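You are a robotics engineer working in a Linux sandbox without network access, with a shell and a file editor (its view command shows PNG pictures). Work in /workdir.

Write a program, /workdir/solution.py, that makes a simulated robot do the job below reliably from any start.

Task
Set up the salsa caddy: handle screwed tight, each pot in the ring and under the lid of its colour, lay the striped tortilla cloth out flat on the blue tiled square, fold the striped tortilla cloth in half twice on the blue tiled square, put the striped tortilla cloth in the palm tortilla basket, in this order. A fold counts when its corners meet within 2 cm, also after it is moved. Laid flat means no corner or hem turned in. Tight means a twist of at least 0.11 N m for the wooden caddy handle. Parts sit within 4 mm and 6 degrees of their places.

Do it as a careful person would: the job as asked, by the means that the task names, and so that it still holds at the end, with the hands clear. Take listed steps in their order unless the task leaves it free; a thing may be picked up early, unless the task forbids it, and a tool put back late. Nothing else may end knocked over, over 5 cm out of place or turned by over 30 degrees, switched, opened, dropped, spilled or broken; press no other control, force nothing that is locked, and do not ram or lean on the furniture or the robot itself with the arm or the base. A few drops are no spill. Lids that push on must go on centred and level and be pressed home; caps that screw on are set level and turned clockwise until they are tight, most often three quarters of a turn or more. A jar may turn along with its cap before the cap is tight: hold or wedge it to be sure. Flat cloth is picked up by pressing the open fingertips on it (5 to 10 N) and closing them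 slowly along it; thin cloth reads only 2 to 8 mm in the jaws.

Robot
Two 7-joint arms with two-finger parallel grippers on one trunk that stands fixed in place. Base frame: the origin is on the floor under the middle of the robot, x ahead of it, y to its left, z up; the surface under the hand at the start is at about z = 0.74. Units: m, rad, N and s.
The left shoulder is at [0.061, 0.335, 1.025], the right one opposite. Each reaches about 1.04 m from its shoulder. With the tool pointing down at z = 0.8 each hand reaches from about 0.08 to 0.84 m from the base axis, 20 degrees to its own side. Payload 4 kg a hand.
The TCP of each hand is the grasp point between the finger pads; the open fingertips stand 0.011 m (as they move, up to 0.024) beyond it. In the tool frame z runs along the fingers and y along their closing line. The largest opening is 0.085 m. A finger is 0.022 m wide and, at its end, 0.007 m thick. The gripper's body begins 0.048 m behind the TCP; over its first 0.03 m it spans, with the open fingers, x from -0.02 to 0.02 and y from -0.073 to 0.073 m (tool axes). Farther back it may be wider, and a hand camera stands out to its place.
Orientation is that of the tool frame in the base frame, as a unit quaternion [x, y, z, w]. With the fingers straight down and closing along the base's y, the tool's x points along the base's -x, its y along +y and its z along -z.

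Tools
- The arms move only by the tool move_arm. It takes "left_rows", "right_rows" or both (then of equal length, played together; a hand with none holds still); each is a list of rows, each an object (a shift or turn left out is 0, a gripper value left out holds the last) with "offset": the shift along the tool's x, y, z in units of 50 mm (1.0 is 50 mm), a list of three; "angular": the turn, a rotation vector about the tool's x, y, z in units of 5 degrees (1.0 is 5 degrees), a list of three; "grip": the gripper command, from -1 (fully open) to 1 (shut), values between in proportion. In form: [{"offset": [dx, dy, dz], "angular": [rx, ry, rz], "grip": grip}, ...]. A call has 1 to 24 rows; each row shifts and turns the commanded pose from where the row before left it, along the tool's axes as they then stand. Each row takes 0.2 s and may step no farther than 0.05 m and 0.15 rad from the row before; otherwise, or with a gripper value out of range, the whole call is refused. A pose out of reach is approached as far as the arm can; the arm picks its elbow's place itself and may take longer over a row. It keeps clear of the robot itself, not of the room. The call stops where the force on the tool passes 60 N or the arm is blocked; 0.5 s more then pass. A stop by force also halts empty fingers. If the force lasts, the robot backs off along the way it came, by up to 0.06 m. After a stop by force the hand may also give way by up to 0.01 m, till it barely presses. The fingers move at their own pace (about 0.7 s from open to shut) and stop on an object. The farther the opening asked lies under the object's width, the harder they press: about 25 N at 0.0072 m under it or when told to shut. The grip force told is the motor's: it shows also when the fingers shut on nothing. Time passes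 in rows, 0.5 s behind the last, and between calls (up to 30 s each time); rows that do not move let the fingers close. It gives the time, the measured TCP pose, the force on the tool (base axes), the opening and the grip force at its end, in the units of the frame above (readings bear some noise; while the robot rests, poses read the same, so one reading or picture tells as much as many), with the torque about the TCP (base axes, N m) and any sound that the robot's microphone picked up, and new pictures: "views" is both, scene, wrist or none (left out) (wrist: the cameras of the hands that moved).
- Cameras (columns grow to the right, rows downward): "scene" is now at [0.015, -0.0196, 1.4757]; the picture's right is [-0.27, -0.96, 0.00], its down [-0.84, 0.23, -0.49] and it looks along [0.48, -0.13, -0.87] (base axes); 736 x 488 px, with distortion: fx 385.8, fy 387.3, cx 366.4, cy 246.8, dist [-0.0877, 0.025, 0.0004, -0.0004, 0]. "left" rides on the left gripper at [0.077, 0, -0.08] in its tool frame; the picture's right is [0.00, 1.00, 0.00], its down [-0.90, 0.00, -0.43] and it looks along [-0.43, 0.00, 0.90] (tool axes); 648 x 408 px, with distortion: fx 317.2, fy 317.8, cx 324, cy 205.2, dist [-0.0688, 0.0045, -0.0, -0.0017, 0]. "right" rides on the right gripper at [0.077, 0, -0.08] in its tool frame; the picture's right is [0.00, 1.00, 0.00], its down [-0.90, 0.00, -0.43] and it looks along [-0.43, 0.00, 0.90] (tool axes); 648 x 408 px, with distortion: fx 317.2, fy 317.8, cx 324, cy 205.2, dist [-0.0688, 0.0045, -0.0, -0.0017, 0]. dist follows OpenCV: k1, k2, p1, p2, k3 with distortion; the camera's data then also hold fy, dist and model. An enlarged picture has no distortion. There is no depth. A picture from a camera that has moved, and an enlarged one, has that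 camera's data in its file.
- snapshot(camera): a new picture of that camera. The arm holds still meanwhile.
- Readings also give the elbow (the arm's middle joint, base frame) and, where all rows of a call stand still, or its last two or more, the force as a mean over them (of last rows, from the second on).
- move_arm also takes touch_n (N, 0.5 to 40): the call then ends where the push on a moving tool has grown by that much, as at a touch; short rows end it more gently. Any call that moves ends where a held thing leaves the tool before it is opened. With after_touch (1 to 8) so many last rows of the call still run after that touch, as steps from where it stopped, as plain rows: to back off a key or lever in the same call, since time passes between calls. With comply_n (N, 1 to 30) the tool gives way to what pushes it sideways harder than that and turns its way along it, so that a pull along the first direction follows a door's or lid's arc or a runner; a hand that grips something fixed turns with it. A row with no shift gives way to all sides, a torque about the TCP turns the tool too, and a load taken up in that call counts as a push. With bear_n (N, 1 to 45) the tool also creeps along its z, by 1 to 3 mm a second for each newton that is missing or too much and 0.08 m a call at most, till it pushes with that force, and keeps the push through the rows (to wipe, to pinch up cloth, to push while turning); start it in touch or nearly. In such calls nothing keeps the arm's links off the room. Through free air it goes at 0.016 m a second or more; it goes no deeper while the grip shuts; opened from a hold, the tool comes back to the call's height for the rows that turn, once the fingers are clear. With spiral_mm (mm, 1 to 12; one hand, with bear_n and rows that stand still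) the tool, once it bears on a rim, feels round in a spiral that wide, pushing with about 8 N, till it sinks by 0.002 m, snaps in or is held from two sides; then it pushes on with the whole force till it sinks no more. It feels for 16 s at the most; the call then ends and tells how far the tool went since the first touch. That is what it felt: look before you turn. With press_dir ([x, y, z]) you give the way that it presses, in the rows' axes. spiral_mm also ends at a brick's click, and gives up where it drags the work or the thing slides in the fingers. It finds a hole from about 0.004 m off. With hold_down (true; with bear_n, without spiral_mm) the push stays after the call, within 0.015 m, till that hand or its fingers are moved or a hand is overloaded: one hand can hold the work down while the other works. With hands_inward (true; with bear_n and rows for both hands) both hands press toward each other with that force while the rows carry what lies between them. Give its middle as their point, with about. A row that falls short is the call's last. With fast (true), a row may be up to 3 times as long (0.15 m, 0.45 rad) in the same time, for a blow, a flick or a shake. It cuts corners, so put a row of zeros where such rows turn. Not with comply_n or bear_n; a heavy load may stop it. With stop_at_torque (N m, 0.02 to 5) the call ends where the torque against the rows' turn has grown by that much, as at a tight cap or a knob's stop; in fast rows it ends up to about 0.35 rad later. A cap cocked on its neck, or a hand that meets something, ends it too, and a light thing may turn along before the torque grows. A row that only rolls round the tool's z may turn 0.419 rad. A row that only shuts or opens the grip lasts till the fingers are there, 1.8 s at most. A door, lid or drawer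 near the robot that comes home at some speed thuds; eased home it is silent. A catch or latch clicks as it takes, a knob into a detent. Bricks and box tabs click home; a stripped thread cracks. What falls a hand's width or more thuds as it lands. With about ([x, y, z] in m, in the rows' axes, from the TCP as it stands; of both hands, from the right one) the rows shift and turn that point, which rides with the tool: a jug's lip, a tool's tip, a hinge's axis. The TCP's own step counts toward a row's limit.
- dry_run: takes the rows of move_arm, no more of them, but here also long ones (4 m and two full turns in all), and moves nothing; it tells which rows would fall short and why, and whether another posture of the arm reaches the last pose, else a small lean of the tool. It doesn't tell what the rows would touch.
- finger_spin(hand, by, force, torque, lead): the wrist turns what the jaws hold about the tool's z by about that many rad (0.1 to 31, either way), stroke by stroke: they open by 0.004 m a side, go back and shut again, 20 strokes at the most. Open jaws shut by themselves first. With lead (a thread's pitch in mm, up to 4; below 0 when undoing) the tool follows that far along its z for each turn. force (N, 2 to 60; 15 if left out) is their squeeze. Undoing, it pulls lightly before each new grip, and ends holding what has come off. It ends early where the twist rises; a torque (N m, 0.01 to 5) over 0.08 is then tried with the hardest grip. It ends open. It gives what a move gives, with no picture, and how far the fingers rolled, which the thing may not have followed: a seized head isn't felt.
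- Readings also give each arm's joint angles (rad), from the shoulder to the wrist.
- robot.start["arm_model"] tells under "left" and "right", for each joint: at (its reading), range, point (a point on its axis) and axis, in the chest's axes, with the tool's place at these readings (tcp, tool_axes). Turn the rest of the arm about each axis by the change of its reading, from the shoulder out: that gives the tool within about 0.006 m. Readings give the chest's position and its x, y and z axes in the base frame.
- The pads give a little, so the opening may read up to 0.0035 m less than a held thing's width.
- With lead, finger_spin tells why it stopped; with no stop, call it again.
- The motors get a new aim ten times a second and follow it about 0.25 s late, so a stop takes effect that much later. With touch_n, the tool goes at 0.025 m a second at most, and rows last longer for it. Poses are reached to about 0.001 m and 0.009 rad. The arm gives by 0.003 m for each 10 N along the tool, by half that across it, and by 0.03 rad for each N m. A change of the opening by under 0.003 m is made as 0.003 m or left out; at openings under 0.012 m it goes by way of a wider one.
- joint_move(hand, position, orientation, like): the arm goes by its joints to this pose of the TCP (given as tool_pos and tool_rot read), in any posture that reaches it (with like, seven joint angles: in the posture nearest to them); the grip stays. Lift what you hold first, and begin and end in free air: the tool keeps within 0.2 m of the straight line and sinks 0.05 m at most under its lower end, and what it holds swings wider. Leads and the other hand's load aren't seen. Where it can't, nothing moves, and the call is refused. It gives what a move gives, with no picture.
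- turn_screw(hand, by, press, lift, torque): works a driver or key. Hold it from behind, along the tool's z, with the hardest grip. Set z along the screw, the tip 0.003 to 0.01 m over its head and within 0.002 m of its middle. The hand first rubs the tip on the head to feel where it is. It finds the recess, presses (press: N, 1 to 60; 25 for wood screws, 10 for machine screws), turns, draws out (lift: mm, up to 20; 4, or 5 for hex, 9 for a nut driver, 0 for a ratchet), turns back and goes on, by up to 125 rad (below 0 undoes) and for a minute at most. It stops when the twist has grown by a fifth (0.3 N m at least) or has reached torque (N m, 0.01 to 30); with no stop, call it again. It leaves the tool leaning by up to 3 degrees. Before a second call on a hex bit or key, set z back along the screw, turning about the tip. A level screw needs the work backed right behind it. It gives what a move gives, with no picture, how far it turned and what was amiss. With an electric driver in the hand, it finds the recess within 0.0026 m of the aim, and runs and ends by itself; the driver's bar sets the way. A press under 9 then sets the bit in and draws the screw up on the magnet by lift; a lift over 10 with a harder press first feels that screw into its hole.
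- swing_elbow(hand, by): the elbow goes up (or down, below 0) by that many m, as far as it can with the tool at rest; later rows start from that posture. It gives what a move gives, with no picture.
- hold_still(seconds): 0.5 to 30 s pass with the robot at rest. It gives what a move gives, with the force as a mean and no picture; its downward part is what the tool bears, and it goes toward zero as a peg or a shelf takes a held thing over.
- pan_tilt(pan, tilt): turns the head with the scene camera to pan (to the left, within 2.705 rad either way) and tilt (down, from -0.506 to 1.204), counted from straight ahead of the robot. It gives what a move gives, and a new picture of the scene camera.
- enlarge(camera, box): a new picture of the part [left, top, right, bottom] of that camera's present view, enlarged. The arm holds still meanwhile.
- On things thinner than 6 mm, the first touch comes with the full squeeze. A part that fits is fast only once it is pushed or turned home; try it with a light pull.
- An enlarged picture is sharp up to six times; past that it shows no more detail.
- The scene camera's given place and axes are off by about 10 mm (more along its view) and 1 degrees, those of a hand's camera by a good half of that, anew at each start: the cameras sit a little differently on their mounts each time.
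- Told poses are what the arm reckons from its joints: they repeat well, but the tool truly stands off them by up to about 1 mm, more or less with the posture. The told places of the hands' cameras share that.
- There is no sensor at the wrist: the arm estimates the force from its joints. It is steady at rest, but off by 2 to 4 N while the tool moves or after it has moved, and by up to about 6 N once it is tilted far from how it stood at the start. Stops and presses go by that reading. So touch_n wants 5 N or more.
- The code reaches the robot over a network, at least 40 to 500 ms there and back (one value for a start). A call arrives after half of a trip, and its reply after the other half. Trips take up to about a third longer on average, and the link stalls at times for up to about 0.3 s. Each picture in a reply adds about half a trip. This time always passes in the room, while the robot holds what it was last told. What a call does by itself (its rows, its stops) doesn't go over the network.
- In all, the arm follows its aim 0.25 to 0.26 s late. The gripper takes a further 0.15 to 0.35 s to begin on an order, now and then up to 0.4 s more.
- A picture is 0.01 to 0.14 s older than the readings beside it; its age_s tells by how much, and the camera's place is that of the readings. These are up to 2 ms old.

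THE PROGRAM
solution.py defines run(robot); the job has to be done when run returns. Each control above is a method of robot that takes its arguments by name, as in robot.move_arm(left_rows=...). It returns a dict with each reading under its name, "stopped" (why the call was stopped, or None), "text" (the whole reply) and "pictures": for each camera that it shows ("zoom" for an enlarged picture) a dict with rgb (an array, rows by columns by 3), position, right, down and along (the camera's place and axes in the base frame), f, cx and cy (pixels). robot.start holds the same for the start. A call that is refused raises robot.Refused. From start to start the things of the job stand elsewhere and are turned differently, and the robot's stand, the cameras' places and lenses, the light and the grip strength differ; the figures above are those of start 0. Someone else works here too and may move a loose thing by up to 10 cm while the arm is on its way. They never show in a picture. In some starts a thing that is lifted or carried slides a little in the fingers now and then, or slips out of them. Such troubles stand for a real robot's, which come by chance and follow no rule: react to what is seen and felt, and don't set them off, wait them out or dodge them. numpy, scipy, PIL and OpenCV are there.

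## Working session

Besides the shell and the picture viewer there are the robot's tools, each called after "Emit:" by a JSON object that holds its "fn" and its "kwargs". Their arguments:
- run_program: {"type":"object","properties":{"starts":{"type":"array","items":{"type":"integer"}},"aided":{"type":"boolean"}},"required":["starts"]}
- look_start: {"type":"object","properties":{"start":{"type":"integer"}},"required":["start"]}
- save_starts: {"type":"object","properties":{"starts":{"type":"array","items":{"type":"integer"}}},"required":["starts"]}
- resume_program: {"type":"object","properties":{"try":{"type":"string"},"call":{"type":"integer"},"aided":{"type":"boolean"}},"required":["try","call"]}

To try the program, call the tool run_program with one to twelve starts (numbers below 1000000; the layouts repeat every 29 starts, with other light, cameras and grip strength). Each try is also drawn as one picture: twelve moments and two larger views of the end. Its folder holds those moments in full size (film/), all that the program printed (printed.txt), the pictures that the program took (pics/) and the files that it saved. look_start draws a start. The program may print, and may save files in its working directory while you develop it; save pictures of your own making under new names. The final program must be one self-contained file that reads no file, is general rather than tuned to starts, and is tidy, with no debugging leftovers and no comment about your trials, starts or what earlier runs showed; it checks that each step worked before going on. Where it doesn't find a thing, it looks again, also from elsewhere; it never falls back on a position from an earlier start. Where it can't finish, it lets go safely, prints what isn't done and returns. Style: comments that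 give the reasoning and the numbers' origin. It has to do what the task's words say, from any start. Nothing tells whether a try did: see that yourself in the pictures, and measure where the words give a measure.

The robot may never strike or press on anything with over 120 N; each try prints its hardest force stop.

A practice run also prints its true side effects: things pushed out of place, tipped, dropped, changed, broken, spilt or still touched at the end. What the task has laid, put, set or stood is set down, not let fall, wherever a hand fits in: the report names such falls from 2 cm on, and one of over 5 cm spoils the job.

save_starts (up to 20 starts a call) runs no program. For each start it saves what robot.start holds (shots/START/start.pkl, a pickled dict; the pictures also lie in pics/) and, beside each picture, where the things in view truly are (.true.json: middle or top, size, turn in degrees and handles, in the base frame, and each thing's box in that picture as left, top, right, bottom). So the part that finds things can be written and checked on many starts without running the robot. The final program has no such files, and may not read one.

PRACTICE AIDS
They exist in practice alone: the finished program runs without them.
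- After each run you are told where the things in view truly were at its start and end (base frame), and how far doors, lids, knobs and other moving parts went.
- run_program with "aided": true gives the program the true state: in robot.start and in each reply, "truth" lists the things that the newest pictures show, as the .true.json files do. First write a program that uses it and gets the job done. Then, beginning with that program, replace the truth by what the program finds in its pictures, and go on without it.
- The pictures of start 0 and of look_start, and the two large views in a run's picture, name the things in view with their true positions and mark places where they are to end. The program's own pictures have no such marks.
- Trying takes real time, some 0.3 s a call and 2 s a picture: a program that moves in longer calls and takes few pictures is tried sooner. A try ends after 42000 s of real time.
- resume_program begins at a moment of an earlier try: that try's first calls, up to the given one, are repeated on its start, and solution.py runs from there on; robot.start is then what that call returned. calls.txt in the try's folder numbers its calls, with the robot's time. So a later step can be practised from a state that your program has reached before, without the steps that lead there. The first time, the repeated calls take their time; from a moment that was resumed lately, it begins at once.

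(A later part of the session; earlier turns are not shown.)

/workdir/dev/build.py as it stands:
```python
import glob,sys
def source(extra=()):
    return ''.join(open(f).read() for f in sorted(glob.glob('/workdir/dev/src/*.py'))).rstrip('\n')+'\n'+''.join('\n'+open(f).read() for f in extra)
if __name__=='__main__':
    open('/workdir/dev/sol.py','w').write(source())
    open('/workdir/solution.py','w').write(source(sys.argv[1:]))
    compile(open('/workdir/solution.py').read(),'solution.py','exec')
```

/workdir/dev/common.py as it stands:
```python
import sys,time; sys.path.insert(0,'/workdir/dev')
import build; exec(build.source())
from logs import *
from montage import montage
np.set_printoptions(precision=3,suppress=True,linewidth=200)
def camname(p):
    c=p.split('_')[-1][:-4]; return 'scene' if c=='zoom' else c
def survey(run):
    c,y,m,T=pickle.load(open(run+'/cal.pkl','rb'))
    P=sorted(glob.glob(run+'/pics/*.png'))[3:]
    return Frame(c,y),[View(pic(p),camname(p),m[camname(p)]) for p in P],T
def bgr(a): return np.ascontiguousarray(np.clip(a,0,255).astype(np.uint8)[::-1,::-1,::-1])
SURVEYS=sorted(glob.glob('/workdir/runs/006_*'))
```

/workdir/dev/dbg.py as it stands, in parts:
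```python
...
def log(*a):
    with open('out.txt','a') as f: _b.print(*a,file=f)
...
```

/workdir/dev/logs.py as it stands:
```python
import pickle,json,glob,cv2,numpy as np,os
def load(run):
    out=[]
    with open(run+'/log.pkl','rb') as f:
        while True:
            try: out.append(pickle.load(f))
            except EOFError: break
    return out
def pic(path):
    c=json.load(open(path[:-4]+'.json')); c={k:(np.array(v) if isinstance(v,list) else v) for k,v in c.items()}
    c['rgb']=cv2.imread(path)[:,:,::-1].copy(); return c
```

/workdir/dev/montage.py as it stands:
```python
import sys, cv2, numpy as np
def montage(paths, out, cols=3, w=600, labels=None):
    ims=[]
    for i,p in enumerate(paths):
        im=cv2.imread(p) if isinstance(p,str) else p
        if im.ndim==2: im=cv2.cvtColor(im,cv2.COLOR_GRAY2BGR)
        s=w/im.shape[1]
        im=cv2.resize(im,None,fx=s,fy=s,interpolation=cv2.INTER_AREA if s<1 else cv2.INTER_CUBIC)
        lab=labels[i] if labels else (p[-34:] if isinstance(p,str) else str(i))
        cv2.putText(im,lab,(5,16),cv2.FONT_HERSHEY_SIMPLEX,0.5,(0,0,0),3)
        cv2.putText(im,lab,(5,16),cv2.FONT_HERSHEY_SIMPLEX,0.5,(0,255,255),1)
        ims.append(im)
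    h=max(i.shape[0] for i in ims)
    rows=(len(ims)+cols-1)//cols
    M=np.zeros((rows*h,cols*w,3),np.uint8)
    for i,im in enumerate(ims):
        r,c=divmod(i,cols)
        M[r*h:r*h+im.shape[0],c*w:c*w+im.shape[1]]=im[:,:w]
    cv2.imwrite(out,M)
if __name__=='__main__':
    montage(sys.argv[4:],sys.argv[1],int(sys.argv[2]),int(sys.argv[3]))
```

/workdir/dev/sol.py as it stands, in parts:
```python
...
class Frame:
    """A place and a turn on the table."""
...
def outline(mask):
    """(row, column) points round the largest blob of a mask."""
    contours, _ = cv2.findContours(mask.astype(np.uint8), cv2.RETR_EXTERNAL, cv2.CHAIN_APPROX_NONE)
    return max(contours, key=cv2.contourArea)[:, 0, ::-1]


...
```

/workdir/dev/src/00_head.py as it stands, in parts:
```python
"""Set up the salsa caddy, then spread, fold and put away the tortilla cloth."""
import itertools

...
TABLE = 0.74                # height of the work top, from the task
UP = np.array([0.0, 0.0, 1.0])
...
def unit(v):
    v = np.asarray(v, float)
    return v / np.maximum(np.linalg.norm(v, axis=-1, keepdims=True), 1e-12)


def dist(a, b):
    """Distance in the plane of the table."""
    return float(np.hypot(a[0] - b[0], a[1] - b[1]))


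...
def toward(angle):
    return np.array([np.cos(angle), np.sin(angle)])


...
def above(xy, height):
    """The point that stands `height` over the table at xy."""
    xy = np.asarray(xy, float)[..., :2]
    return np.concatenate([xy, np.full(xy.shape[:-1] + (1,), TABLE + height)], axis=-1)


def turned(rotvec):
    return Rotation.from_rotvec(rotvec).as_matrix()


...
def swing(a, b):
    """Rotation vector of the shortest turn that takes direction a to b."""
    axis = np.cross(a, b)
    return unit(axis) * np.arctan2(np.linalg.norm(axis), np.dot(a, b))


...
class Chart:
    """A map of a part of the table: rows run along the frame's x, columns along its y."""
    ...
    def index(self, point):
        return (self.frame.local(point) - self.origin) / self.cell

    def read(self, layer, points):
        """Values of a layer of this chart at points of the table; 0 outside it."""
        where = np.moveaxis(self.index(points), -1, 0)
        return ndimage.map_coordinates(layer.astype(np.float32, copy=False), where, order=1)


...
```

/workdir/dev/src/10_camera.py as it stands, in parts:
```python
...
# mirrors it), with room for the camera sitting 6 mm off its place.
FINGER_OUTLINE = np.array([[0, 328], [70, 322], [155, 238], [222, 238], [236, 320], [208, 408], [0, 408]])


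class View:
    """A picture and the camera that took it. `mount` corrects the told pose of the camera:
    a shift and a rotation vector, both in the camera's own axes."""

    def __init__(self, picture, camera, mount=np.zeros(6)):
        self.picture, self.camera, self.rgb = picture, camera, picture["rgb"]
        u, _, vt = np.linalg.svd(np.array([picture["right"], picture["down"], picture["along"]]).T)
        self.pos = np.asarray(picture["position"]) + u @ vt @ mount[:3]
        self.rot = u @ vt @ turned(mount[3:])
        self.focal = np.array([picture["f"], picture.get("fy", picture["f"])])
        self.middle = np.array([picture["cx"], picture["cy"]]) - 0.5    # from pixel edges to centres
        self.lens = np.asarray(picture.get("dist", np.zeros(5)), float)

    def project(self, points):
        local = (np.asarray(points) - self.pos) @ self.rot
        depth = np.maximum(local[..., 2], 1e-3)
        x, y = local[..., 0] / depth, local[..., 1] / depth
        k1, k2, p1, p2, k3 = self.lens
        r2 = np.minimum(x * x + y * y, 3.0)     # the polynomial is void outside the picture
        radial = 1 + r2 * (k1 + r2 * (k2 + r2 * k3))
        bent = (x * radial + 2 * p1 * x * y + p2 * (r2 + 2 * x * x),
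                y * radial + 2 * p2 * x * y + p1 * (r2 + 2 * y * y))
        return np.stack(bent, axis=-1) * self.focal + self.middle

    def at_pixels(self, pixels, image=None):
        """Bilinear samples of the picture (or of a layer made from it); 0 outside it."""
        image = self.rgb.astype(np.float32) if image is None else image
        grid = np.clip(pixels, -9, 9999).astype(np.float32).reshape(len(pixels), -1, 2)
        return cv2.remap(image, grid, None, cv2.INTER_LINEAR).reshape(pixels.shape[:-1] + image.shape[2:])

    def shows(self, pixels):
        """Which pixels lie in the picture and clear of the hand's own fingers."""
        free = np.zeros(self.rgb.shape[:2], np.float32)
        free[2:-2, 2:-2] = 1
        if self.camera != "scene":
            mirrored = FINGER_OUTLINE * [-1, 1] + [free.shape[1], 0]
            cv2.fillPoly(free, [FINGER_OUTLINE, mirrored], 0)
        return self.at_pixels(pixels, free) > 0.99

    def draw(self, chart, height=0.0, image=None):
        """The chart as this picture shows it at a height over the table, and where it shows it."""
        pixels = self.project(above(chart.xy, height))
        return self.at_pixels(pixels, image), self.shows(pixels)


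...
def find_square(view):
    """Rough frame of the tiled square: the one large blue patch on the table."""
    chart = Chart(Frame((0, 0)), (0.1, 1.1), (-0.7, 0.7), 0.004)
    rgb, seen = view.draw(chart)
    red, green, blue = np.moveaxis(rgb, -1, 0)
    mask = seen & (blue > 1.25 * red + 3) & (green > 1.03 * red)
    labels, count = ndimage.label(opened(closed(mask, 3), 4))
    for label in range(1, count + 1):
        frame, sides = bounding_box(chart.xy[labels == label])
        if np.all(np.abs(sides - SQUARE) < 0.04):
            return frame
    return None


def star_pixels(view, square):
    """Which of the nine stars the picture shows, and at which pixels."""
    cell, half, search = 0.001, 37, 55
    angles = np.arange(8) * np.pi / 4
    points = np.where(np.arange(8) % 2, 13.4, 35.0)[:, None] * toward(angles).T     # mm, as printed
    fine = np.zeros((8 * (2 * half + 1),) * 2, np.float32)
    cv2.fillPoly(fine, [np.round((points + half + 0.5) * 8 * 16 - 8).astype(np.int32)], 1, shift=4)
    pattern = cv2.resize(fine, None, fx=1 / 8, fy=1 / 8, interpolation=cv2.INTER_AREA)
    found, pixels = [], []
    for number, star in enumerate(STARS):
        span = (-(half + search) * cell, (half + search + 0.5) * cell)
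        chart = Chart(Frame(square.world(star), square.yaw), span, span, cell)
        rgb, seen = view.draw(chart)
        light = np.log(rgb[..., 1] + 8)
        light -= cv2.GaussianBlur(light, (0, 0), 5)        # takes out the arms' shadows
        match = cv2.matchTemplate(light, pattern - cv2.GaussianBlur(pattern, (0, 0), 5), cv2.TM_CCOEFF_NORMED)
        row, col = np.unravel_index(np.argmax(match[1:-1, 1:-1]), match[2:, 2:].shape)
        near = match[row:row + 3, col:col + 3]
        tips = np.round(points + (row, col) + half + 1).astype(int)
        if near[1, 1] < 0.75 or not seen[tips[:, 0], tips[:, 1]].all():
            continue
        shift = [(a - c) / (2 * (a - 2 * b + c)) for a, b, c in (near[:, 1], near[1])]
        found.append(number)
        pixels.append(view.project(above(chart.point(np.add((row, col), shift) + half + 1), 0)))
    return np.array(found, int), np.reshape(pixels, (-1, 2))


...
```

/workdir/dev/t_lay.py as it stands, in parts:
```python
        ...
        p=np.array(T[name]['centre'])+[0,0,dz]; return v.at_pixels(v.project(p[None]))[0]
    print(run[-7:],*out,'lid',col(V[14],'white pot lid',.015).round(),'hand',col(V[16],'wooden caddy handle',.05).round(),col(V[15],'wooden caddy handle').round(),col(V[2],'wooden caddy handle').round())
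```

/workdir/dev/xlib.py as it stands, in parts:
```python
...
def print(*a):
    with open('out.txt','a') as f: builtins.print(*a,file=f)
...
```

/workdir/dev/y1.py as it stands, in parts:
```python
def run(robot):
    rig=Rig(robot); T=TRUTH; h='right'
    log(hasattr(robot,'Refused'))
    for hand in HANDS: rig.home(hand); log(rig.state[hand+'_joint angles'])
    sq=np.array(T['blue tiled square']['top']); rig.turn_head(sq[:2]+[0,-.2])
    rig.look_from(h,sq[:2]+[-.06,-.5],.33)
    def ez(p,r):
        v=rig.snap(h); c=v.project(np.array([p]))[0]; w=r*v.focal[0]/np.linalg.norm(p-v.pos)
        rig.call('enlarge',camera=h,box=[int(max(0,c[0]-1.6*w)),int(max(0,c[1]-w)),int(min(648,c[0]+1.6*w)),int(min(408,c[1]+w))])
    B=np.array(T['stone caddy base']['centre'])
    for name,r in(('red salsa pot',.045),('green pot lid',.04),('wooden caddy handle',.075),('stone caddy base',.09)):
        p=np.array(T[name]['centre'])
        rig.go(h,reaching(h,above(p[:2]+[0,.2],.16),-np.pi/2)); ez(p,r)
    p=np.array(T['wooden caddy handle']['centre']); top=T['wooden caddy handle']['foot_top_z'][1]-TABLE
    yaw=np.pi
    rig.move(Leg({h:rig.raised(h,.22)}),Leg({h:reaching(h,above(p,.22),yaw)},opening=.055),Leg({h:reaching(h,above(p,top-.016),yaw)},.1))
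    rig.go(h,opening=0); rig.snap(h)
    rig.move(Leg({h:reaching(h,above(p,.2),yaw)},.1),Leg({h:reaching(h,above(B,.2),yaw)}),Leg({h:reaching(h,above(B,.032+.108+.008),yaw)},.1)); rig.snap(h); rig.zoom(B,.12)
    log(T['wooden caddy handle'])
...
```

```bash
cd /workdir/dev && python3 - <<'E'
s=open('src/10_camera.py').read()
s=s.replace('''FINGER_OUTLINE = np.array([[0, 328], [70, 322], [155, 238], [222, 238], [236, 320], [208, 408], [0, 408]])
''','''FINGER_OUTLINE = np.array([[0, 328], [70, 322], [155, 238], [222, 238], [236, 320], [208, 408], [0, 408]])
WOOD = np.array([1.0, 0.8, 0.56], np.float32)   # the table's colour, as measured; white is then about 1.2


def balanced(rgb):
    """The picture with its exposure and colour cast taken out: the bare table is the grey card."""
    pixels = rgb[::3, ::3].reshape(-1, 3).astype(np.float32)
    red, green, blue = pixels.T
    wood = (red > 1.08 * green) & (red < 1.55 * green) & (green > 1.15 * blue) & (green < 1.7 * blue) & (green > 70)
    gain = WOOD / np.median(pixels[wood], axis=0) if wood.mean() > 0.02 else 0.6 / pixels.mean()
    return rgb * np.float32(gain)
''')
s=s.replace('''self.picture, self.camera, self.rgb = picture, camera, picture["rgb"]''','''self.picture, self.camera = picture, camera''')
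s=s.replace('''    def project(self, points):''','''    @functools.cached_property
    def rgb(self):
        return balanced(self.picture["rgb"])

    @functools.cached_property
    def free(self):
        """1 where the picture is clear of its border and of the hand's own fingers."""
        free = np.zeros(self.rgb.shape[:2], np.float32)
        free[2:-2, 2:-2] = 1
        if self.camera != "scene":
            mirrored = FINGER_OUTLINE * [-1, 1] + [free.shape[1], 0]
            cv2.fillPoly(free, [FINGER_OUTLINE, mirrored], 0)
        return free

    def project(self, points):''')
s=s.replace('''self.rgb.astype(np.float32) if image is None''','''self.rgb if image is None''')
a=s.index('    def shows(self'); b=s.index('    def draw(')
s=s[:a]+'''    def shows(self, pixels):
        return self.at_pixels(pixels, self.free) > 0.99

'''+s[b:]
s=s.replace('(blue > 1.25 * red + 3)','(blue > 1.25 * red + 0.015)').replace('np.log(rgb[..., 1] + 8)','np.log(rgb[..., 1] + 0.04)')
open('src/10_camera.py','w').write(s)
s=open('src/00_head.py').read()
s=s.replace('import itertools','import functools\nimport itertools')
open('src/00_head.py','w').write(s)
s=open('common.py').read()
s=s.replace("np.clip(a,0,255)","np.clip(a*180,0,255)")
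open('common.py','w').write(s)
E
cat > src/30_parts.py <<'E'
# ---------------------------------------------------------------- seeing the caddy's parts

COLOURS = ("red", "green", "white")
RIM = 0.029                 # pots, lids and rings all have a rim of this radius, to 1 mm


def tint(rgb, colour):
    """How strongly each pixel has a part's colour: 0.25 to 0.8 on the part, 0 on the table."""
    red, green, blue = np.moveaxis(rgb, -1, 0)
    if colour == "red":
        return np.maximum(red - np.maximum(green, blue) - np.abs(green - blue), 0)
    if colour == "green":
        return 2 * np.maximum(green - np.maximum(0.85 * red, blue), 0)
    return np.maximum(rgb.min(axis=-1) - 0.7 * np.ptp(rgb, axis=-1) - 0.15, 0)


class Rim:
    """A circle in space: the top edge of a pot or a ring, or the outer edge of a lid."""

    def __init__(self, colour, centre, axis=UP, radius=RIM, support=0.0):
        self.colour, self.centre, self.axis = colour, np.array(centre, float), np.array(axis, float)
        self.radius, self.support = radius, support

    @property
    def height(self):
        return self.centre[2] - TABLE

    @property
    def tilt(self):
        return np.linalg.norm(swing(UP, self.axis))

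    def points(self, count=60):
        circle = toward(np.arange(count) * 2 * np.pi / count).T * self.radius
        return self.centre + circle @ turned(swing(UP, self.axis))[:, :2].T


def edges_near(view, layer, points, reach):
    """Where the layer falls off most steeply outward, within `reach` pixels of a closed curve.
    Returns those pixels, the curve's outward normals, the steepness and which could be seen."""
    pixels = view.project(points)
    normals = unit(np.roll(pixels, 1, axis=0) - np.roll(pixels, -1, axis=0))[:, ::-1] * [1, -1]
    normals *= np.sign(np.sum(normals * (pixels - pixels.mean(axis=0))))
    steps = np.arange(-reach - 1.5, reach + 1.6, 0.25)
    probes = pixels[:, None] + steps[:, None] * normals[:, None]
    fall = -ndimage.gaussian_filter1d(view.at_pixels(probes, layer), 3.5, axis=1, order=1, mode="nearest") * 4
    best = np.argmax(fall * np.exp(-0.5 * (steps / reach) ** 4), axis=1)
    rows = np.arange(len(pixels))
    return probes[rows, best], normals, fall[rows, best], view.shows(probes).all(axis=1)


def fit_rim(views, guess, reaches=(0.008, 0.005, 0.003, 0.002), free_radius=False):
    """Fit place and tilt of a rim to its edges in the views. Its support is the share of the
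    edge, where in view, that lies within 0.7 mm of the circle."""
    layers = [tint(view.rgb, guess.colour) for view in views]

    def rim_of(x):
        return Rim(guess.colour, x[:3], unit([x[3], x[4], 1]), x[5] if free_radius else guess.radius)

    def misfit(x, edges):
        points = rim_of(x).points()
        return np.concatenate([np.sum((view.project(points) - found) * normals, axis=1) * scale
                               for view, scale, (found, normals, _, _) in zip(views, scales, edges)])

    start = x = np.concatenate([guess.centre, guess.axis[:2] / guess.axis[2], [guess.radius]])
    scales = [np.linalg.norm(guess.centre - view.pos) / view.focal[0] for view in views]     # m a pixel
    for reach in reaches:
        edges = [edges_near(view, layer, rim_of(x).points(), reach / scale)
                 for view, layer, scale in zip(views, layers, scales)]
        seen = np.concatenate([edge[3] for edge in edges])
        weight = seen * np.clip(np.concatenate([edge[2] for edge in edges]) / 0.08, 0, 1)
        x = least_squares(lambda x: np.concatenate([weight * misfit(x, edges), (x - start) * [0.01, 0.01, 0.01, 0.002, 0.002, 0.01]]),
                          x, loss="cauchy", f_scale=reach / 5, x_scale=[1, 1, 1, 30, 30, 1], ftol=1e-4).x
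    rim = rim_of(x)
    rim.support = np.sum((weight > 0.3) & (np.abs(misfit(x, edges)) < 0.0007)) / max(seen.sum(), 60)
    return rim


def find_rims(views, chart, colour, most=4):
    """Rims of one colour on a chart, the clearest first. A rim stands still from view to view,
    and so stays sharp in their mean, only in the plane of its own height."""
    reach = int(RIM / chart.cell) + 4
    radius = np.hypot(*np.mgrid[-reach:reach + 1, -reach:reach + 1]) * chart.cell
    inner, outer = np.abs(radius - RIM + 0.002) < 0.002, np.abs(radius - RIM - 0.0035) < 0.0025
    kernel = np.float32(inner / inner.sum() - outer / outer.sum())
    heights = np.arange(0.008, 0.07, 0.008)
    layers = [tint(view.rgb, colour) for view in views]
    scores = []
    for height in heights:
        drawn = [view.draw(chart, height, layer) for view, layer in zip(views, layers)]
        count = sum(seen.astype(np.float32) for _, seen in drawn)
        mean = sum(layer * seen for layer, seen in drawn) / np.maximum(count, 1.5)
        scores.append(cv2.filter2D(np.minimum(mean, 0.6), -1, kernel))
    level, score = np.argmax(scores, axis=0), np.max(scores, axis=0)
    rims = []
    while len(rims) < most and score.max() > 0.08:
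        peak = np.unravel_index(np.argmax(score), score.shape)
        rims.append(fit_rim(views, Rim(colour, above(chart.xy[peak], heights[level[peak]]))))
        rims[-1].score = score.max()
        score[np.linalg.norm(chart.xy - chart.xy[peak], axis=-1) < 1.7 * RIM] = 0
    return rims


E
cat > t_rim.py <<'E'
from common import *
NAMES={'red':['red salsa pot','red pot lid'],'green':['green salsa pot','green pot lid'],'white':['white cream pot','white pot lid']}
for run in SURVEYS:
    sq,V,T=survey(run); t=time.time()
    vs=[V[i] for i in (13,14,15,16,17,18)]
    ch=Chart(sq,(-.25,.3),(-.62,.02),0.002)
    for c in COLOURS:
        o=[]
        for r in find_rims(vs,ch,c):
            n=min(NAMES[c],key=lambda n:dist(T[n]['centre'],r.centre)); e=r.centre-T[n]['centre']; 
            if np.hypot(*e[:2])<.02:
                k=n[-3:]; e=e-r.axis*(.021 if k=='pot' else -.007)
                o.append(f"{k} {r.score:.2f} s{r.support:.2f} e{(e*1e3).round(1)} t{np.degrees(r.tilt):.0f}/{T[n]['tilt']} r{fit_rim(vs,r,(.002,.002),True).radius*1e3:.1f}")
            else:
                d=dist(r.centre,T['stone caddy base']['centre'])
                o.append(f"{'ring' if abs(d-.066)<.008 else 'XX'} {r.score:.2f} s{r.support:.2f} d{d*1e3:.0f} h{r.height*1e3:.0f} t{np.degrees(r.tilt):.0f} r{fit_rim(vs,r,(.002,.002),True).radius*1e3:.1f}")
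        print(run[-2:],c[0],' | '.join(sorted(o,key=lambda s:s.lower())).replace('  ',' '))
print(time.time()-t)
E
python3 t_rim.py
```

```text
11 r lid 0.47 s0.55 e[0.1 1.7 1.6] t3/0 r30.0 | pot 0.36 s0.79 e[-0.9 1.3 -1.6] t1/0 r28.5 | ring 0.22 s0.76 d60 h33 t25 r30.3
11 g lid 0.53 s0.90 e[-0.  1.1 0.2] t3/0 r29.4 | pot 0.41 s0.76 e[-1.  0.5 -0.6] t1/0 r28.6 | ring 0.35 s0.70 d65 h30 t4 r29.9 | XX 0.18 s0.89 d292 h16 t2 r29.2
11 w lid 0.43 s0.71 e[0.4 0.1 0.1] t4/0 r29.7 | pot 0.40 s0.93 e[-0.2 1. -0.2] t1/0 r28.7 | ring 0.10 s0.16 d61 h25 t4 r28.8 | ring 0.34 s0.69 d63 h29 t3 r29.8
15 r lid 0.54 s0.78 e[3. 1.3 0.8] t6/0 r29.5 | pot 0.44 s0.75 e[ 0.1 1.4 -1.5] t2/0 r28.9 | ring 0.41 s0.56 d65 h25 t14 r30.3
15 g lid 0.55 s0.90 e[1.7 1.8 0.7] t2/0 r29.2 | pot 0.33 s0.73 e[1.6 2.1 0.4] t16/15 r28.3 | ring 0.44 s0.82 d63 h30 t3 r29.6 | XX 0.13 s0.50 d208 h49 t5 r28.0
15 w lid 0.35 s0.65 e[0.9 1.1 0.5] t16/19 r29.7 | pot 0.32 s0.81 e[ 1.6 1.9 -0.3] t1/0 r28.6 | ring 0.45 s0.82 d65 h30 t1 r29.5
16 r lid 0.48 s0.65 e[ 1.1 -0.9 0.3] t5/0 r29.8 | pot 0.31 s0.70 e[-1. -0.6 -1. ] t2/0 r28.5 | ring 0.36 s0.79 d63 h30 t5 r29.8
16 g lid 0.26 s0.80 e[ 0.6 -0.8 -0.2] t20/24 r29.1 | pot 0.32 s0.72 e[-0.6 -0.7 -0.8] t3/0 r28.6 | ring 0.44 s0.73 d63 h30 t3 r29.7 | XX 0.17 s0.91 d267 h16 t3 r29.2
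16 w lid 0.39 s0.62 e[ 1.6 -0.8 0.3] t6/0 r29.9 | pot 0.30 s0.84 e[ 0. -0.4 -0.4] t1/0 r29.0 | ring 0.09 s0.17 d69 h17 t1 r29.7 | ring 0.36 s0.67 d63 h31 t4 r29.9
18 r lid 0.25 s0.68 e[-0.3 1.9 -0.4] t15/19 r29.4 | pot 0.33 s0.55 e[-0.3 1.9 -3.6] t6/13 r29.3 | ring 0.25 s0.69 d64 h24 t7 r29.3
18 g lid 0.49 s0.72 e[ 0.2 0.7 -0.8] t2/0 r29.3 | pot 0.37 s0.69 e[-1.3 0. -0.9] t2/0 r28.6 | ring 0.30 s0.65 d63 h28 t2 r29.7 | XX 0.11 s0.48 d297 h15 t6 r29.6
18 w lid 0.44 s0.60 e[-0.  0.2 -0.5] t4/0 r29.5 | pot 0.28 s0.65 e[ 0.2 0.9 -0.9] t3/0 r28.8 | ring 0.35 s0.62 d64 h29 t2 r29.9 | XX 0.08 s0.15 d271 h66 t6 r28.0
t2 r lid 0.49 s0.81 e[0.7 0.2 0.9] t3/0 r29.6 | pot 0.39 s0.71 e[-0.2 -0.3 -0.8] t2/0 r28.3 | ring 0.28 s0.81 d62 h30 t2 r29.8
t2 g lid 0.48 s0.88 e[0.3 0.4 0.4] t2/0 r29.2 | pot 0.39 s0.73 e[-0.7 -0.4 -0.3] t2/0 r28.4 | ring 0.41 s0.76 d63 h30 t1 r29.8 | XX 0.18 s0.92 d245 h16 t1 r29.2
t2 w lid 0.38 s0.73 e[ 0.8 -0.3 1.9] t3/0 r29.8 | pot 0.37 s0.93 e[-0.  0.1 0.4] t1/0 r28.8 | ring 0.42 s0.77 d65 h31 t2 r29.7
24 r lid 0.52 s0.80 e[ 0.6 -1.1 0.3] t5/0 r29.6 | pot 0.36 s0.75 e[-0.9 -1. -0.8] t15/14 r28.6 | ring 0.22 s0.88 d63 h30 t0 r30.0 | XX 0.20 s0.44 d348 h46 t24 r25.5
24 g lid 0.52 s0.97 e[ 0.4 -1.  0.5] t0/0 r29.2 | pot 0.14 s0.32 e[-8.8 2.2 -1.8] t22/24 r28.7 | ring 0.51 s0.78 d65 h30 t3 r29.6 | XX 0.10 s0.50 d328 h16 t2 r28.7
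24 w lid 0.41 s0.78 e[ 0.7 -1.7 0.6] t4/0 r29.6 | pot 0.37 s0.78 e[ 0.4 -0.4 -0.1] t0/0 r28.6 | ring 0.14 s0.14 d70 h24 t23 r28.6 | ring 0.34 s0.85 d63 h30 t2 r29.6
25 r lid 0.49 s0.79 e[ 1.1 -0.5 -0.1] t4/0 r29.6 | pot 0.40 s0.83 e[ 0.1 -0.2 -1.7] t2/0 r28.5 | ring 0.42 s0.64 d65 h30 t3 r29.9
25 g lid 0.49 s0.89 e[ 0.4 0.1 -1. ] t3/0 r29.3 | pot 0.37 s0.73 e[-0.4 -0.5 -1.5] t2/0 r28.5 | ring 0.48 s0.84 d63 h30 t2 r29.7 | XX 0.13 s0.90 d304 h15 t3 r29.2
25 w lid 0.38 s0.69 e[ 1.4 -0.6 0.3] t4/0 r29.8 | pot 0.35 s0.90 e[ 0.2 -0.1 -0.9] t1/0 r28.8 | ring 0.09 s0.18 d68 h27 t14 r30.1 | ring 0.27 s0.79 d63 h30 t3 r29.7
27 r lid 0.43 s0.72 e[ 0.3 2.1 -0.4] t4/0 r29.5 | pot 0.39 s0.66 e[-0.5 1. -0.9] t2/0 r29.1 | ring 0.40 s0.64 d64 h30 t2 r29.6
27 g lid 0.54 s0.74 e[ 0.5 1.3 -0.7] t3/0 r29.3 | pot 0.40 s0.62 e[-0.8 0.8 -1.4] t3/0 r28.6 | ring 0.44 s0.64 d63 h29 t2 r29.6 | XX 0.12 s0.65 d256 h11 t12 r29.1
27 w lid 0.41 s0.63 e[ 1.1 1. -0.1] t9/13 r29.5 | pot 0.31 s0.63 e[ 0.2 0.4 -0.4] t20/18 r28.6 | ring 0.40 s0.90 d64 h31 t4 r29.7 | XX 0.10 s0.16 d243 h60 t5 r27.9
28 r lid 0.52 s0.77 e[ 1.7 -0.4 -0.8] t4/0 r29.6 | pot 0.42 s0.81 e[ 0.4 0.5 -1.6] t0/0 r28.7 | ring 0.24 s0.89 d64 h28 t2 r29.8
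28 g lid 0.56 s0.95 e[ 1.2 0. -0.4] t2/0 r29.3 | pot 0.41 s0.71 e[ 0.5 -0. -1.8] t1/0 r28.5 | ring 0.38 s0.72 d64 h29 t2 r29.7 | XX 0.20 s0.84 d318 h6 t3 r29.4
28 w lid 0.44 s0.61 e[ 1. -0.9 -0.5] t5/0 r29.9 | pot 0.29 s0.86 e[ 1. -0.2 -0.8] t17/16 r28.6 | ring 0.10 s0.22 d69 h17 t9 r28.9 | ring 0.39 s0.71 d63 h30 t3 r29.7
t5 r lid 0.47 s0.47 e[ 1.9 0.8 -1. ] t6/0 r30.1 | pot 0.38 s0.60 e[ 1.  1.6 -2.3] t3/0 r28.8 | ring 0.18 s0.68 d63 h27 t13 r30.8 | XX 0.08 s0.03 d20 h60 t10 r29.3
t5 g lid 0.51 s0.66 e[ 1.5 0.9 -0.2] t2/0 r29.2 | pot 0.36 s0.55 e[ 0.2 1. -1.5] t2/0 r28.9 | ring 0.38 s0.62 d64 h29 t3 r29.7 | XX 0.14 s0.50 d282 h15 t3 r29.4
t5 w lid 0.40 s0.52 e[ 1.4 0.9 -0.6] t4/0 r29.8 | pot 0.42 s0.64 e[ 0.8 1.7 -0.4] t2/0 r28.7 | ring 0.10 s0.22 d68 h19 t3 r29.6 | ring 0.39 s0.62 d63 h29 t4 r30.0
t7 r lid 0.52 s0.69 e[1.3 0.6 0.1] t4/0 r29.7 | pot 0.34 s0.35 e[-0.9 5.5 -8.6] t10/12 r29.3 | ring 0.25 s0.82 d63 h29 t3 r29.9
t7 g lid 0.54 s0.92 e[ 0.6 -0.3 -0.2] t3/0 r29.3 | pot 0.43 s0.86 e[ 0. -0. -1.7] t1/0 r28.6 | ring 0.46 s0.75 d64 h29 t2 r29.7 | XX 0.18 s0.79 d274 h14 t2 r29.0
t7 w lid 0.41 s0.69 e[ 1.3 -0.2 0.4] t5/0 r29.8 | pot 0.37 s0.91 e[-0.5 0.1 -1. ] t2/0 r28.7 | ring 0.09 s0.25 d72 h20 t10 r28.3 | ring 0.38 s0.72 d63 h30 t3 r29.8
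t8 r lid 0.52 s0.88 e[ 1.9 0.5 -1.2] t4/0 r29.4 | pot 0.35 s0.67 e[-0.9 1.4 -3.6] t13/15 r28.6 | ring 0.28 s0.81 d66 h30 t3 r29.9
t8 g lid 0.51 s0.87 e[ 1.7 0.6 -0.5] t3/0 r29.1 | pot 0.38 s0.75 e[ 0.3 0.5 -1.1] t2/0 r28.5 | ring 0.45 s0.72 d62 h30 t3 r29.7 | XX 0.11 s0.78 d362 h13 t16 r29.2
t8 w lid 0.37 s0.74 e[ 0.7 -0.5 -0.6] t14/19 r29.6 | pot 0.35 s0.86 e[ 1.2 0.8 -0.4] t1/0 r28.7 | ring 0.10 s0.25 d69 h19 t7 r29.0 | XX 0.10 s0.18 d11 h28 t13 r29.0
3.358090400695801
```

```bash
cd /workdir/dev && cat >> common.py <<'E'
def crop(v,p,r,curves=(),size=240,layer=None):
    c=v.project(np.array([p]))[0]; w=r*v.focal[0]/np.linalg.norm(p-v.pos); s=size/2/w
    M=np.array([[s,0,size/2-s*c[0]],[0,s,size/2-s*c[1]]])
    src=v.picture['rgb'][:,:,::-1] if layer is None else np.dstack([np.clip(layer*300,0,255).astype(np.uint8)]*3)
    im=cv2.warpAffine(np.ascontiguousarray(src),M,(size,size),flags=cv2.INTER_CUBIC)
    for P,col in curves:
        for q in v.project(P)@M[:,:2].T+M[:,2]: cv2.circle(im,tuple(int(round(a)) for a in q),1,col,-1)
    return im
E
cat > t_rim2.py <<'E'
from common import *
ims=[]
for s,name,c in((7,'red salsa pot','red'),(24,'green salsa pot','green'),(18,'red salsa pot','red'),(15,'red pot lid','red')):
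    sq,V,T=survey(f'/workdir/runs/006_start{s}')
    vs=[V[i] for i in (13,14,15,16,17,18)]
    p=np.array(T[name]['centre'])
    r=min(find_rims(vs,Chart(Frame(p),(-.08,.08),(-.08,.08),.002),c),key=lambda r:dist(r.centre,p))
    vs=[v for v in vs if v.shows(v.project(p[None]))[0]][:4]
    row=[crop(v,p,.05,[(r.points(),(255,255,0))]) for v in vs]+[crop(v,p,.05,layer=tint(v.rgb,c)) for v in vs]
    ims+=row+[row[0]*0]*(8-len(row))
montage(ims,'/workdir/view/m1.png',8,240)
E
python3 t_rim2.py
```

```text
(no output)
```

View /workdir/view/m1.png

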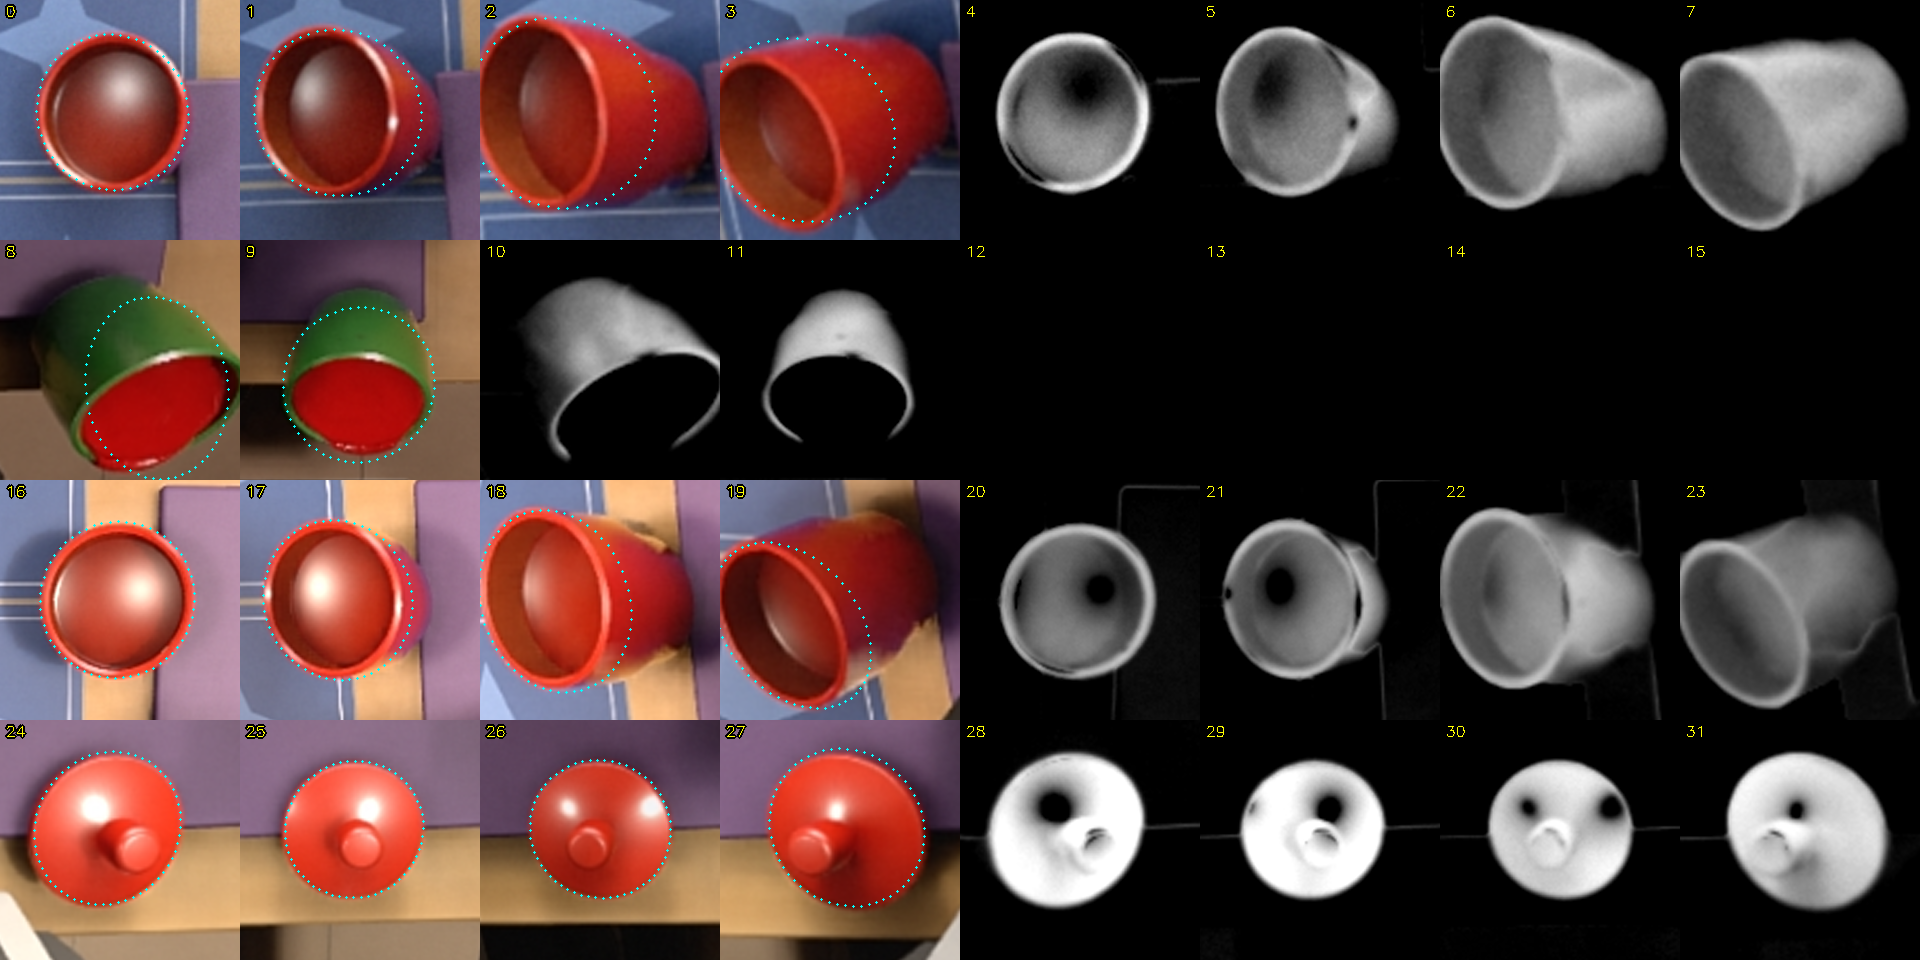

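```bash
cd /workdir/dev && cat > src/30_parts.py <<'E'
# ---------------------------------------------------------------- seeing the caddy's parts

COLOURS = ("red", "green", "white")
RIM = 0.029                 # pots, lids and rings all have a rim of this radius, to 1 mm
# The circles (radius, height over the foot) that make up each part's outline, measured in pictures.
PROFILE = {"pot": [(0.023, 0.0), (0.0283, 0.021), (0.0283, 0.042)],
           "lid": [(0.0293, 0.006), (0.0293, 0.008), (0.007, 0.03)],
           "ring": [(0.0297, 0.0), (0.0297, 0.012)],
           "handle": [(0.014, 0.0), (0.014, 0.112), (0.011, 0.12), (0.005, 0.124)]}
PLATE = 0.018               # thickness of the stone base


def tint(rgb, colour):
    """How strongly each pixel has a part's colour: 0.25 to 0.8 on the part, 0 on the table."""
    red, green, blue = np.moveaxis(rgb, -1, 0)
    if colour == "red":
        strength = red - np.maximum(green, blue) - np.abs(green - blue)
    elif colour == "green":
        strength = 2 * (green - np.maximum(0.85 * red, 1.2 * blue))
    else:
        strength = rgb.min(axis=-1) - 0.7 * np.ptp(rgb, axis=-1) - 0.15
    return np.maximum(strength, 0)


class Part:
    """A turned part: the middle of its foot and its axis. `support` is the share of its outline
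    that the pictures bore out."""

    def __init__(self, kind, colour, foot, axis=UP, support=0.0):
        self.kind, self.colour, self.support = kind, colour, support
        self.foot, self.axis = np.array(foot, float), np.array(axis, float)

    def __str__(self):
        return f"{self.colour} {self.kind}"

    @property
    def tilt(self):
        return np.linalg.norm(swing(UP, self.axis))

    def at(self, height):
        return self.foot + height * self.axis

    def points(self):
        circle = toward(np.arange(90) * 2 * np.pi / 90).T @ turned(swing(UP, self.axis))[:, :2].T
        return np.concatenate([self.at(height) + radius * circle for radius, height in PROFILE[self.kind]])


OUTWARD = toward(np.arange(60) * 2 * np.pi / 60).T


def edges_near(view, layer, points, reach):
    """For each outward direction in the picture: which of the points lies farthest that way,
    the pixel within `reach` of it where the layer falls most steeply, and that pixel's weight
    (NaN where it can't be seen)."""
    pixels = view.project(points)
    farthest = np.argmax(pixels @ OUTWARD.T, axis=0)
    steps = np.arange(-reach - 1.5, reach + 1.6, 0.25)
    probes = pixels[farthest, None] + steps[:, None] * OUTWARD[:, None]
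    fall = -ndimage.gaussian_filter1d(view.at_pixels(probes, layer), 3.5, axis=1, order=1, mode="nearest")
    best = (np.arange(len(OUTWARD)), np.argmax(fall * np.exp(-0.5 * (steps / reach) ** 4), axis=1))
    weight = np.where(view.shows(probes).all(axis=1), np.clip(fall[best] / 0.015, 0, 1), np.nan)
    return farthest, probes[best], weight


def fit_part(views, guess, reaches=(0.01, 0.006, 0.003, 0.002), trust=(0.01, 0.01, 0.01, 0.002, 0.002)):
    """Fit a part's place and tilt to its outline in the views, searching ever closer. `trust`
    weighs the guess's x, y, z and two tilts against one point of the outline."""
    layers = [tint(view.rgb, guess.colour) for view in views]
    if guess.kind == "pot" and guess.colour == "green":     # salsa of either colour may fill it to the brim
        layers = [np.maximum(layer, tint(view.rgb, "red")) for layer, view in zip(layers, views)]
    scales = [np.linalg.norm(guess.foot - view.pos) / view.focal[0] for view in views]      # m a pixel

    def part_of(x):
        return Part(guess.kind, guess.colour, x[:3], unit([x[3], x[4], 1]))

    def misfit(x):
        points = part_of(x).points()
        return np.concatenate([np.sum((view.project(points[farthest]) - found) * OUTWARD, axis=1) * scale
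                               for view, scale, (farthest, found, _) in zip(views, scales, edges)])

    start = x = np.concatenate([guess.foot, guess.axis[:2] / guess.axis[2]])
    for reach in reaches:
        edges = [edges_near(view, layer, part_of(x).points(), reach / scale)
                 for view, layer, scale in zip(views, layers, scales)]
        weight = np.concatenate([edge[2] for edge in edges])
        x = least_squares(lambda x: np.concatenate([np.nan_to_num(weight) * np.tanh(misfit(x) * 3 / reach) * reach / 3,
                                                    (x - start) * trust]),
                          x, x_scale=[1, 1, 1, 30, 30], ftol=1e-4, method="lm").x
    part = part_of(x)
    part.support = np.sum((weight > 0.3) & (np.abs(misfit(x)) < 0.001)) / max(np.isfinite(weight).sum(), 40)
    part.cost = np.nansum((weight * np.tanh(misfit(x) / 0.001)) ** 2)
    return part


def find_rims(views, chart, colour, most=4):
    """Centres of the rims of one colour on a chart, the clearest first. A rim stands still from
    view to view, and so stays sharp in their mean, only in the plane of its own height."""
    reach = int(RIM / chart.cell) + 4
    radius = np.hypot(*np.mgrid[-reach:reach + 1, -reach:reach + 1]) * chart.cell
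    inner, outer = np.abs(radius - RIM + 0.002) < 0.002, np.abs(radius - RIM - 0.0035) < 0.0025
    kernel = np.float32(inner / inner.sum() - outer / outer.sum())
    heights = np.arange(0.008, 0.07, 0.008)
    layers = [tint(view.rgb, colour) for view in views]
    scores = []
    for height in heights:
        drawn = [view.draw(chart, height, layer) for view, layer in zip(views, layers)]
        count = sum(seen.astype(np.float32) for _, seen in drawn)
        mean = sum(layer * seen for layer, seen in drawn) / np.maximum(count, 1.5)
        scores.append(cv2.filter2D(np.minimum(mean, 0.6), -1, kernel))
    level, score = np.argmax(scores, axis=0), np.max(scores, axis=0)
    rims = []
    while len(rims) < most and score.max() > 0.1:
        peak = np.unravel_index(np.argmax(score), score.shape)
        rims.append(above(chart.xy[peak], heights[level[peak]]))
        score[np.linalg.norm(chart.xy - chart.xy[peak], axis=-1) < 1.7 * RIM] = 0
    return rims


E
cat > t_prof.py <<'E'
from common import *
NAMES={'red':['red salsa pot','red pot lid'],'green':['green salsa pot','green pot lid'],'white':['white cream pot','white pot lid']}
D={'pot':[],'lid':[],'ring':[]}
for run in SURVEYS:
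    sq,V,T=survey(run)
    vs=[V[i] for i in (13,14,15,16,17,18)]
    B=np.array(T['stone caddy base']['centre'])
    for c in COLOURS:
        for n in NAMES[c]:
            p=np.array(T[n]['centre']); k=n[-3:]; H={'pot':.021,'lid':.015}[k]
            D[k].append(([v for v in vs if v.shows(v.project(p[None]))[0]],Part(k,c,p-UP*H),T[n]['tilt'],p,H,run[-2:]))
        r=find_rims(V[17:21],Chart(Frame(B),(-.11,.11),(-.11,.11),.002),c,1)[0]
        D['ring'].append((V[17:21],Part('ring',c,above(r,.018)),0,B,0,run[-2:]))
pickle.dump(0,open('/tmp/x','wb'))
def ev(k,show=False):
    F=[fit_part(vs,g) for vs,g,*_ in D[k]]
    E=np.array([np.r_[(f.at(d[4])-d[3])*1e3,np.degrees(f.tilt)-d[2],f.support] for f,d in zip(F,D[k])])
    if k=='ring': E[:,0]=np.hypot(E[:,0],E[:,1]); E[:,1]=0
    print(k,PROFILE[k],'cost %.0f'%sum(f.cost for f in F),'mean',E.mean(0).round(2),'sd',E.std(0).round(2),'minsup',E[:,4].min().round(2))
    if show:
        for e,d in zip(E,D[k]):
            if d[2] or abs(e[3])>3.5: print('   ',d[5],d[1],d[2],e.round(1))
for r0,z1,r in((.023,.021,.0283),(.022,.021,.0283),(.024,.021,.0283),(.023,.025,.0283),(.023,.028,.0283),(.023,.025,.028)):
    PROFILE['pot']=[(r0,0),(r,z1),(r,.042)]; ev('pot')
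for z0,r in((.006,.0293),(.005,.0293),(.004,.0293),(.005,.029),(.005,.0296)):
    PROFILE['lid']=[(r,z0),(r,.008),(.007,.03)]; ev('lid')
for z0,r in((0,.0297),(0,.0293),(0,.029),(.006,.0297),(.012,.0297)):
    PROFILE['ring']=[(r,z0),(r,.012)]; ev('ring')
E
time python3 t_prof.py
```

```text
pot [(0.023, 0), (0.0283, 0.021), (0.0283, 0.042)] cost 1908 mean [-0.26  0.51 -0.38  1.51  0.61] sd [1.54 1.57 1.83 6.33 0.1 ] minsup 0.44
pot [(0.022, 0), (0.0283, 0.021), (0.0283, 0.042)] cost 1861 mean [ 0.05  0.29 -0.13  2.44  0.63] sd [1.41 1.49 1.13 4.43 0.12] minsup 0.42
pot [(0.024, 0), (0.0283, 0.021), (0.0283, 0.042)] cost 1858 mean [-0.49  0.43 -0.49  1.48  0.61] sd [1.25 1.55 1.96 5.53 0.09] minsup 0.39
pot [(0.023, 0), (0.0283, 0.025), (0.0283, 0.042)] cost 2027 mean [-0.16  0.64 -0.37  1.45  0.61] sd [1.22 1.55 1.3  6.72 0.09] minsup 0.44
pot [(0.023, 0), (0.0283, 0.028), (0.0283, 0.042)] cost 2033 mean [-0.13  0.6  -0.4   1.18  0.62] sd [1.24 1.46 1.29 6.45 0.09] minsup 0.46
pot [(0.023, 0), (0.028, 0.025), (0.028, 0.042)] cost 2115 mean [-0.07  0.53  0.82  2.27  0.61] sd [1.2  1.38 1.54 6.57 0.08] minsup 0.45
lid [(0.0293, 0.006), (0.0293, 0.008), (0.007, 0.03)] cost 1481 mean [0.11 0.24 0.08 1.14 0.92] sd [0.79 0.74 0.81 1.43 0.07] minsup 0.71
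lid [(0.0293, 0.005), (0.0293, 0.008), (0.007, 0.03)] cost 1551 mean [-0.1   0.28  0.33  1.33  0.9 ] sd [0.82 0.84 0.95 1.57 0.09] minsup 0.72
lid [(0.0293, 0.004), (0.0293, 0.008), (0.007, 0.03)] cost 1714 mean [-0.33  0.32  0.52  2.41  0.88] sd [0.93 0.91 1.1  1.68 0.09] minsup 0.7
lid [(0.029, 0.005), (0.029, 0.008), (0.007, 0.03)] cost 1655 mean [0.25 0.25 0.68 1.27 0.9 ] sd [0.8  0.8  0.84 1.3  0.08] minsup 0.74
lid [(0.0296, 0.005), (0.0296, 0.008), (0.007, 0.03)] cost 1760 mean [-0.45  0.3  -0.03  2.26  0.86] sd [0.9  0.96 1.   1.69 0.1 ] minsup 0.65
ring [(0.0297, 0), (0.0297, 0.012)] cost 1675 mean [63.75  0.    2.24  9.86  0.84] sd [0.98 0.   1.83 6.49 0.09] minsup 0.64
ring [(0.0293, 0), (0.0293, 0.012)] cost 1332 mean [63.46  0.    3.19  8.41  0.89] sd [0.91 0.   1.92 6.27 0.08] minsup 0.68
ring [(0.029, 0), (0.029, 0.012)] cost 1345 mean [63.29  0.    3.84  8.23  0.91] sd [0.87 0.   2.03 6.04 0.07] minsup 0.75
ring [(0.0297, 0.006), (0.0297, 0.012)] cost 1236 mean [63.82  0.    0.94  5.26  0.91] sd [0.92 0.   1.62 2.59 0.07] minsup 0.73
ring [(0.0297, 0.012), (0.0297, 0.012)] cost 1049 mean [64.29  0.    0.02  2.48  0.92] sd [0.98 0.   1.14 3.49 0.07] minsup 0.75
real	1m4.958s
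user	1m3.675s
sys	0m1.451s
```

```bash
cd /workdir/dev && cat > t_rim2.py <<'E'
from common import *
ims=[]
for s,name,c in((27,'white cream pot','white'),(28,'white cream pot','white'),(18,'white cream pot','white'),(15,'green salsa pot','green'),(5,'red salsa pot','red')):
    sq,V,T=survey(f'/workdir/runs/006_start{s}')
    vs=[V[i] for i in (13,14,15,16,17,18)]
    p=np.array(T[name]['centre'])
    r=fit_part(vs,Part('pot',c,p-UP*.021))
    vs=[v for v in vs if v.shows(v.project(p[None]))[0]][:4]
    row=[crop(v,p,.05,[(r.points()[::4],(255,255,0))]) for v in vs]+[crop(v,p,.05,layer=tint(v.rgb,c)) for v in vs]
    ims+=row+[row[0]*0]*(8-len(row))
montage(ims,'/workdir/view/m1.png',8,220)
E
python3 t_rim2.py
```

```text
(no output)
```

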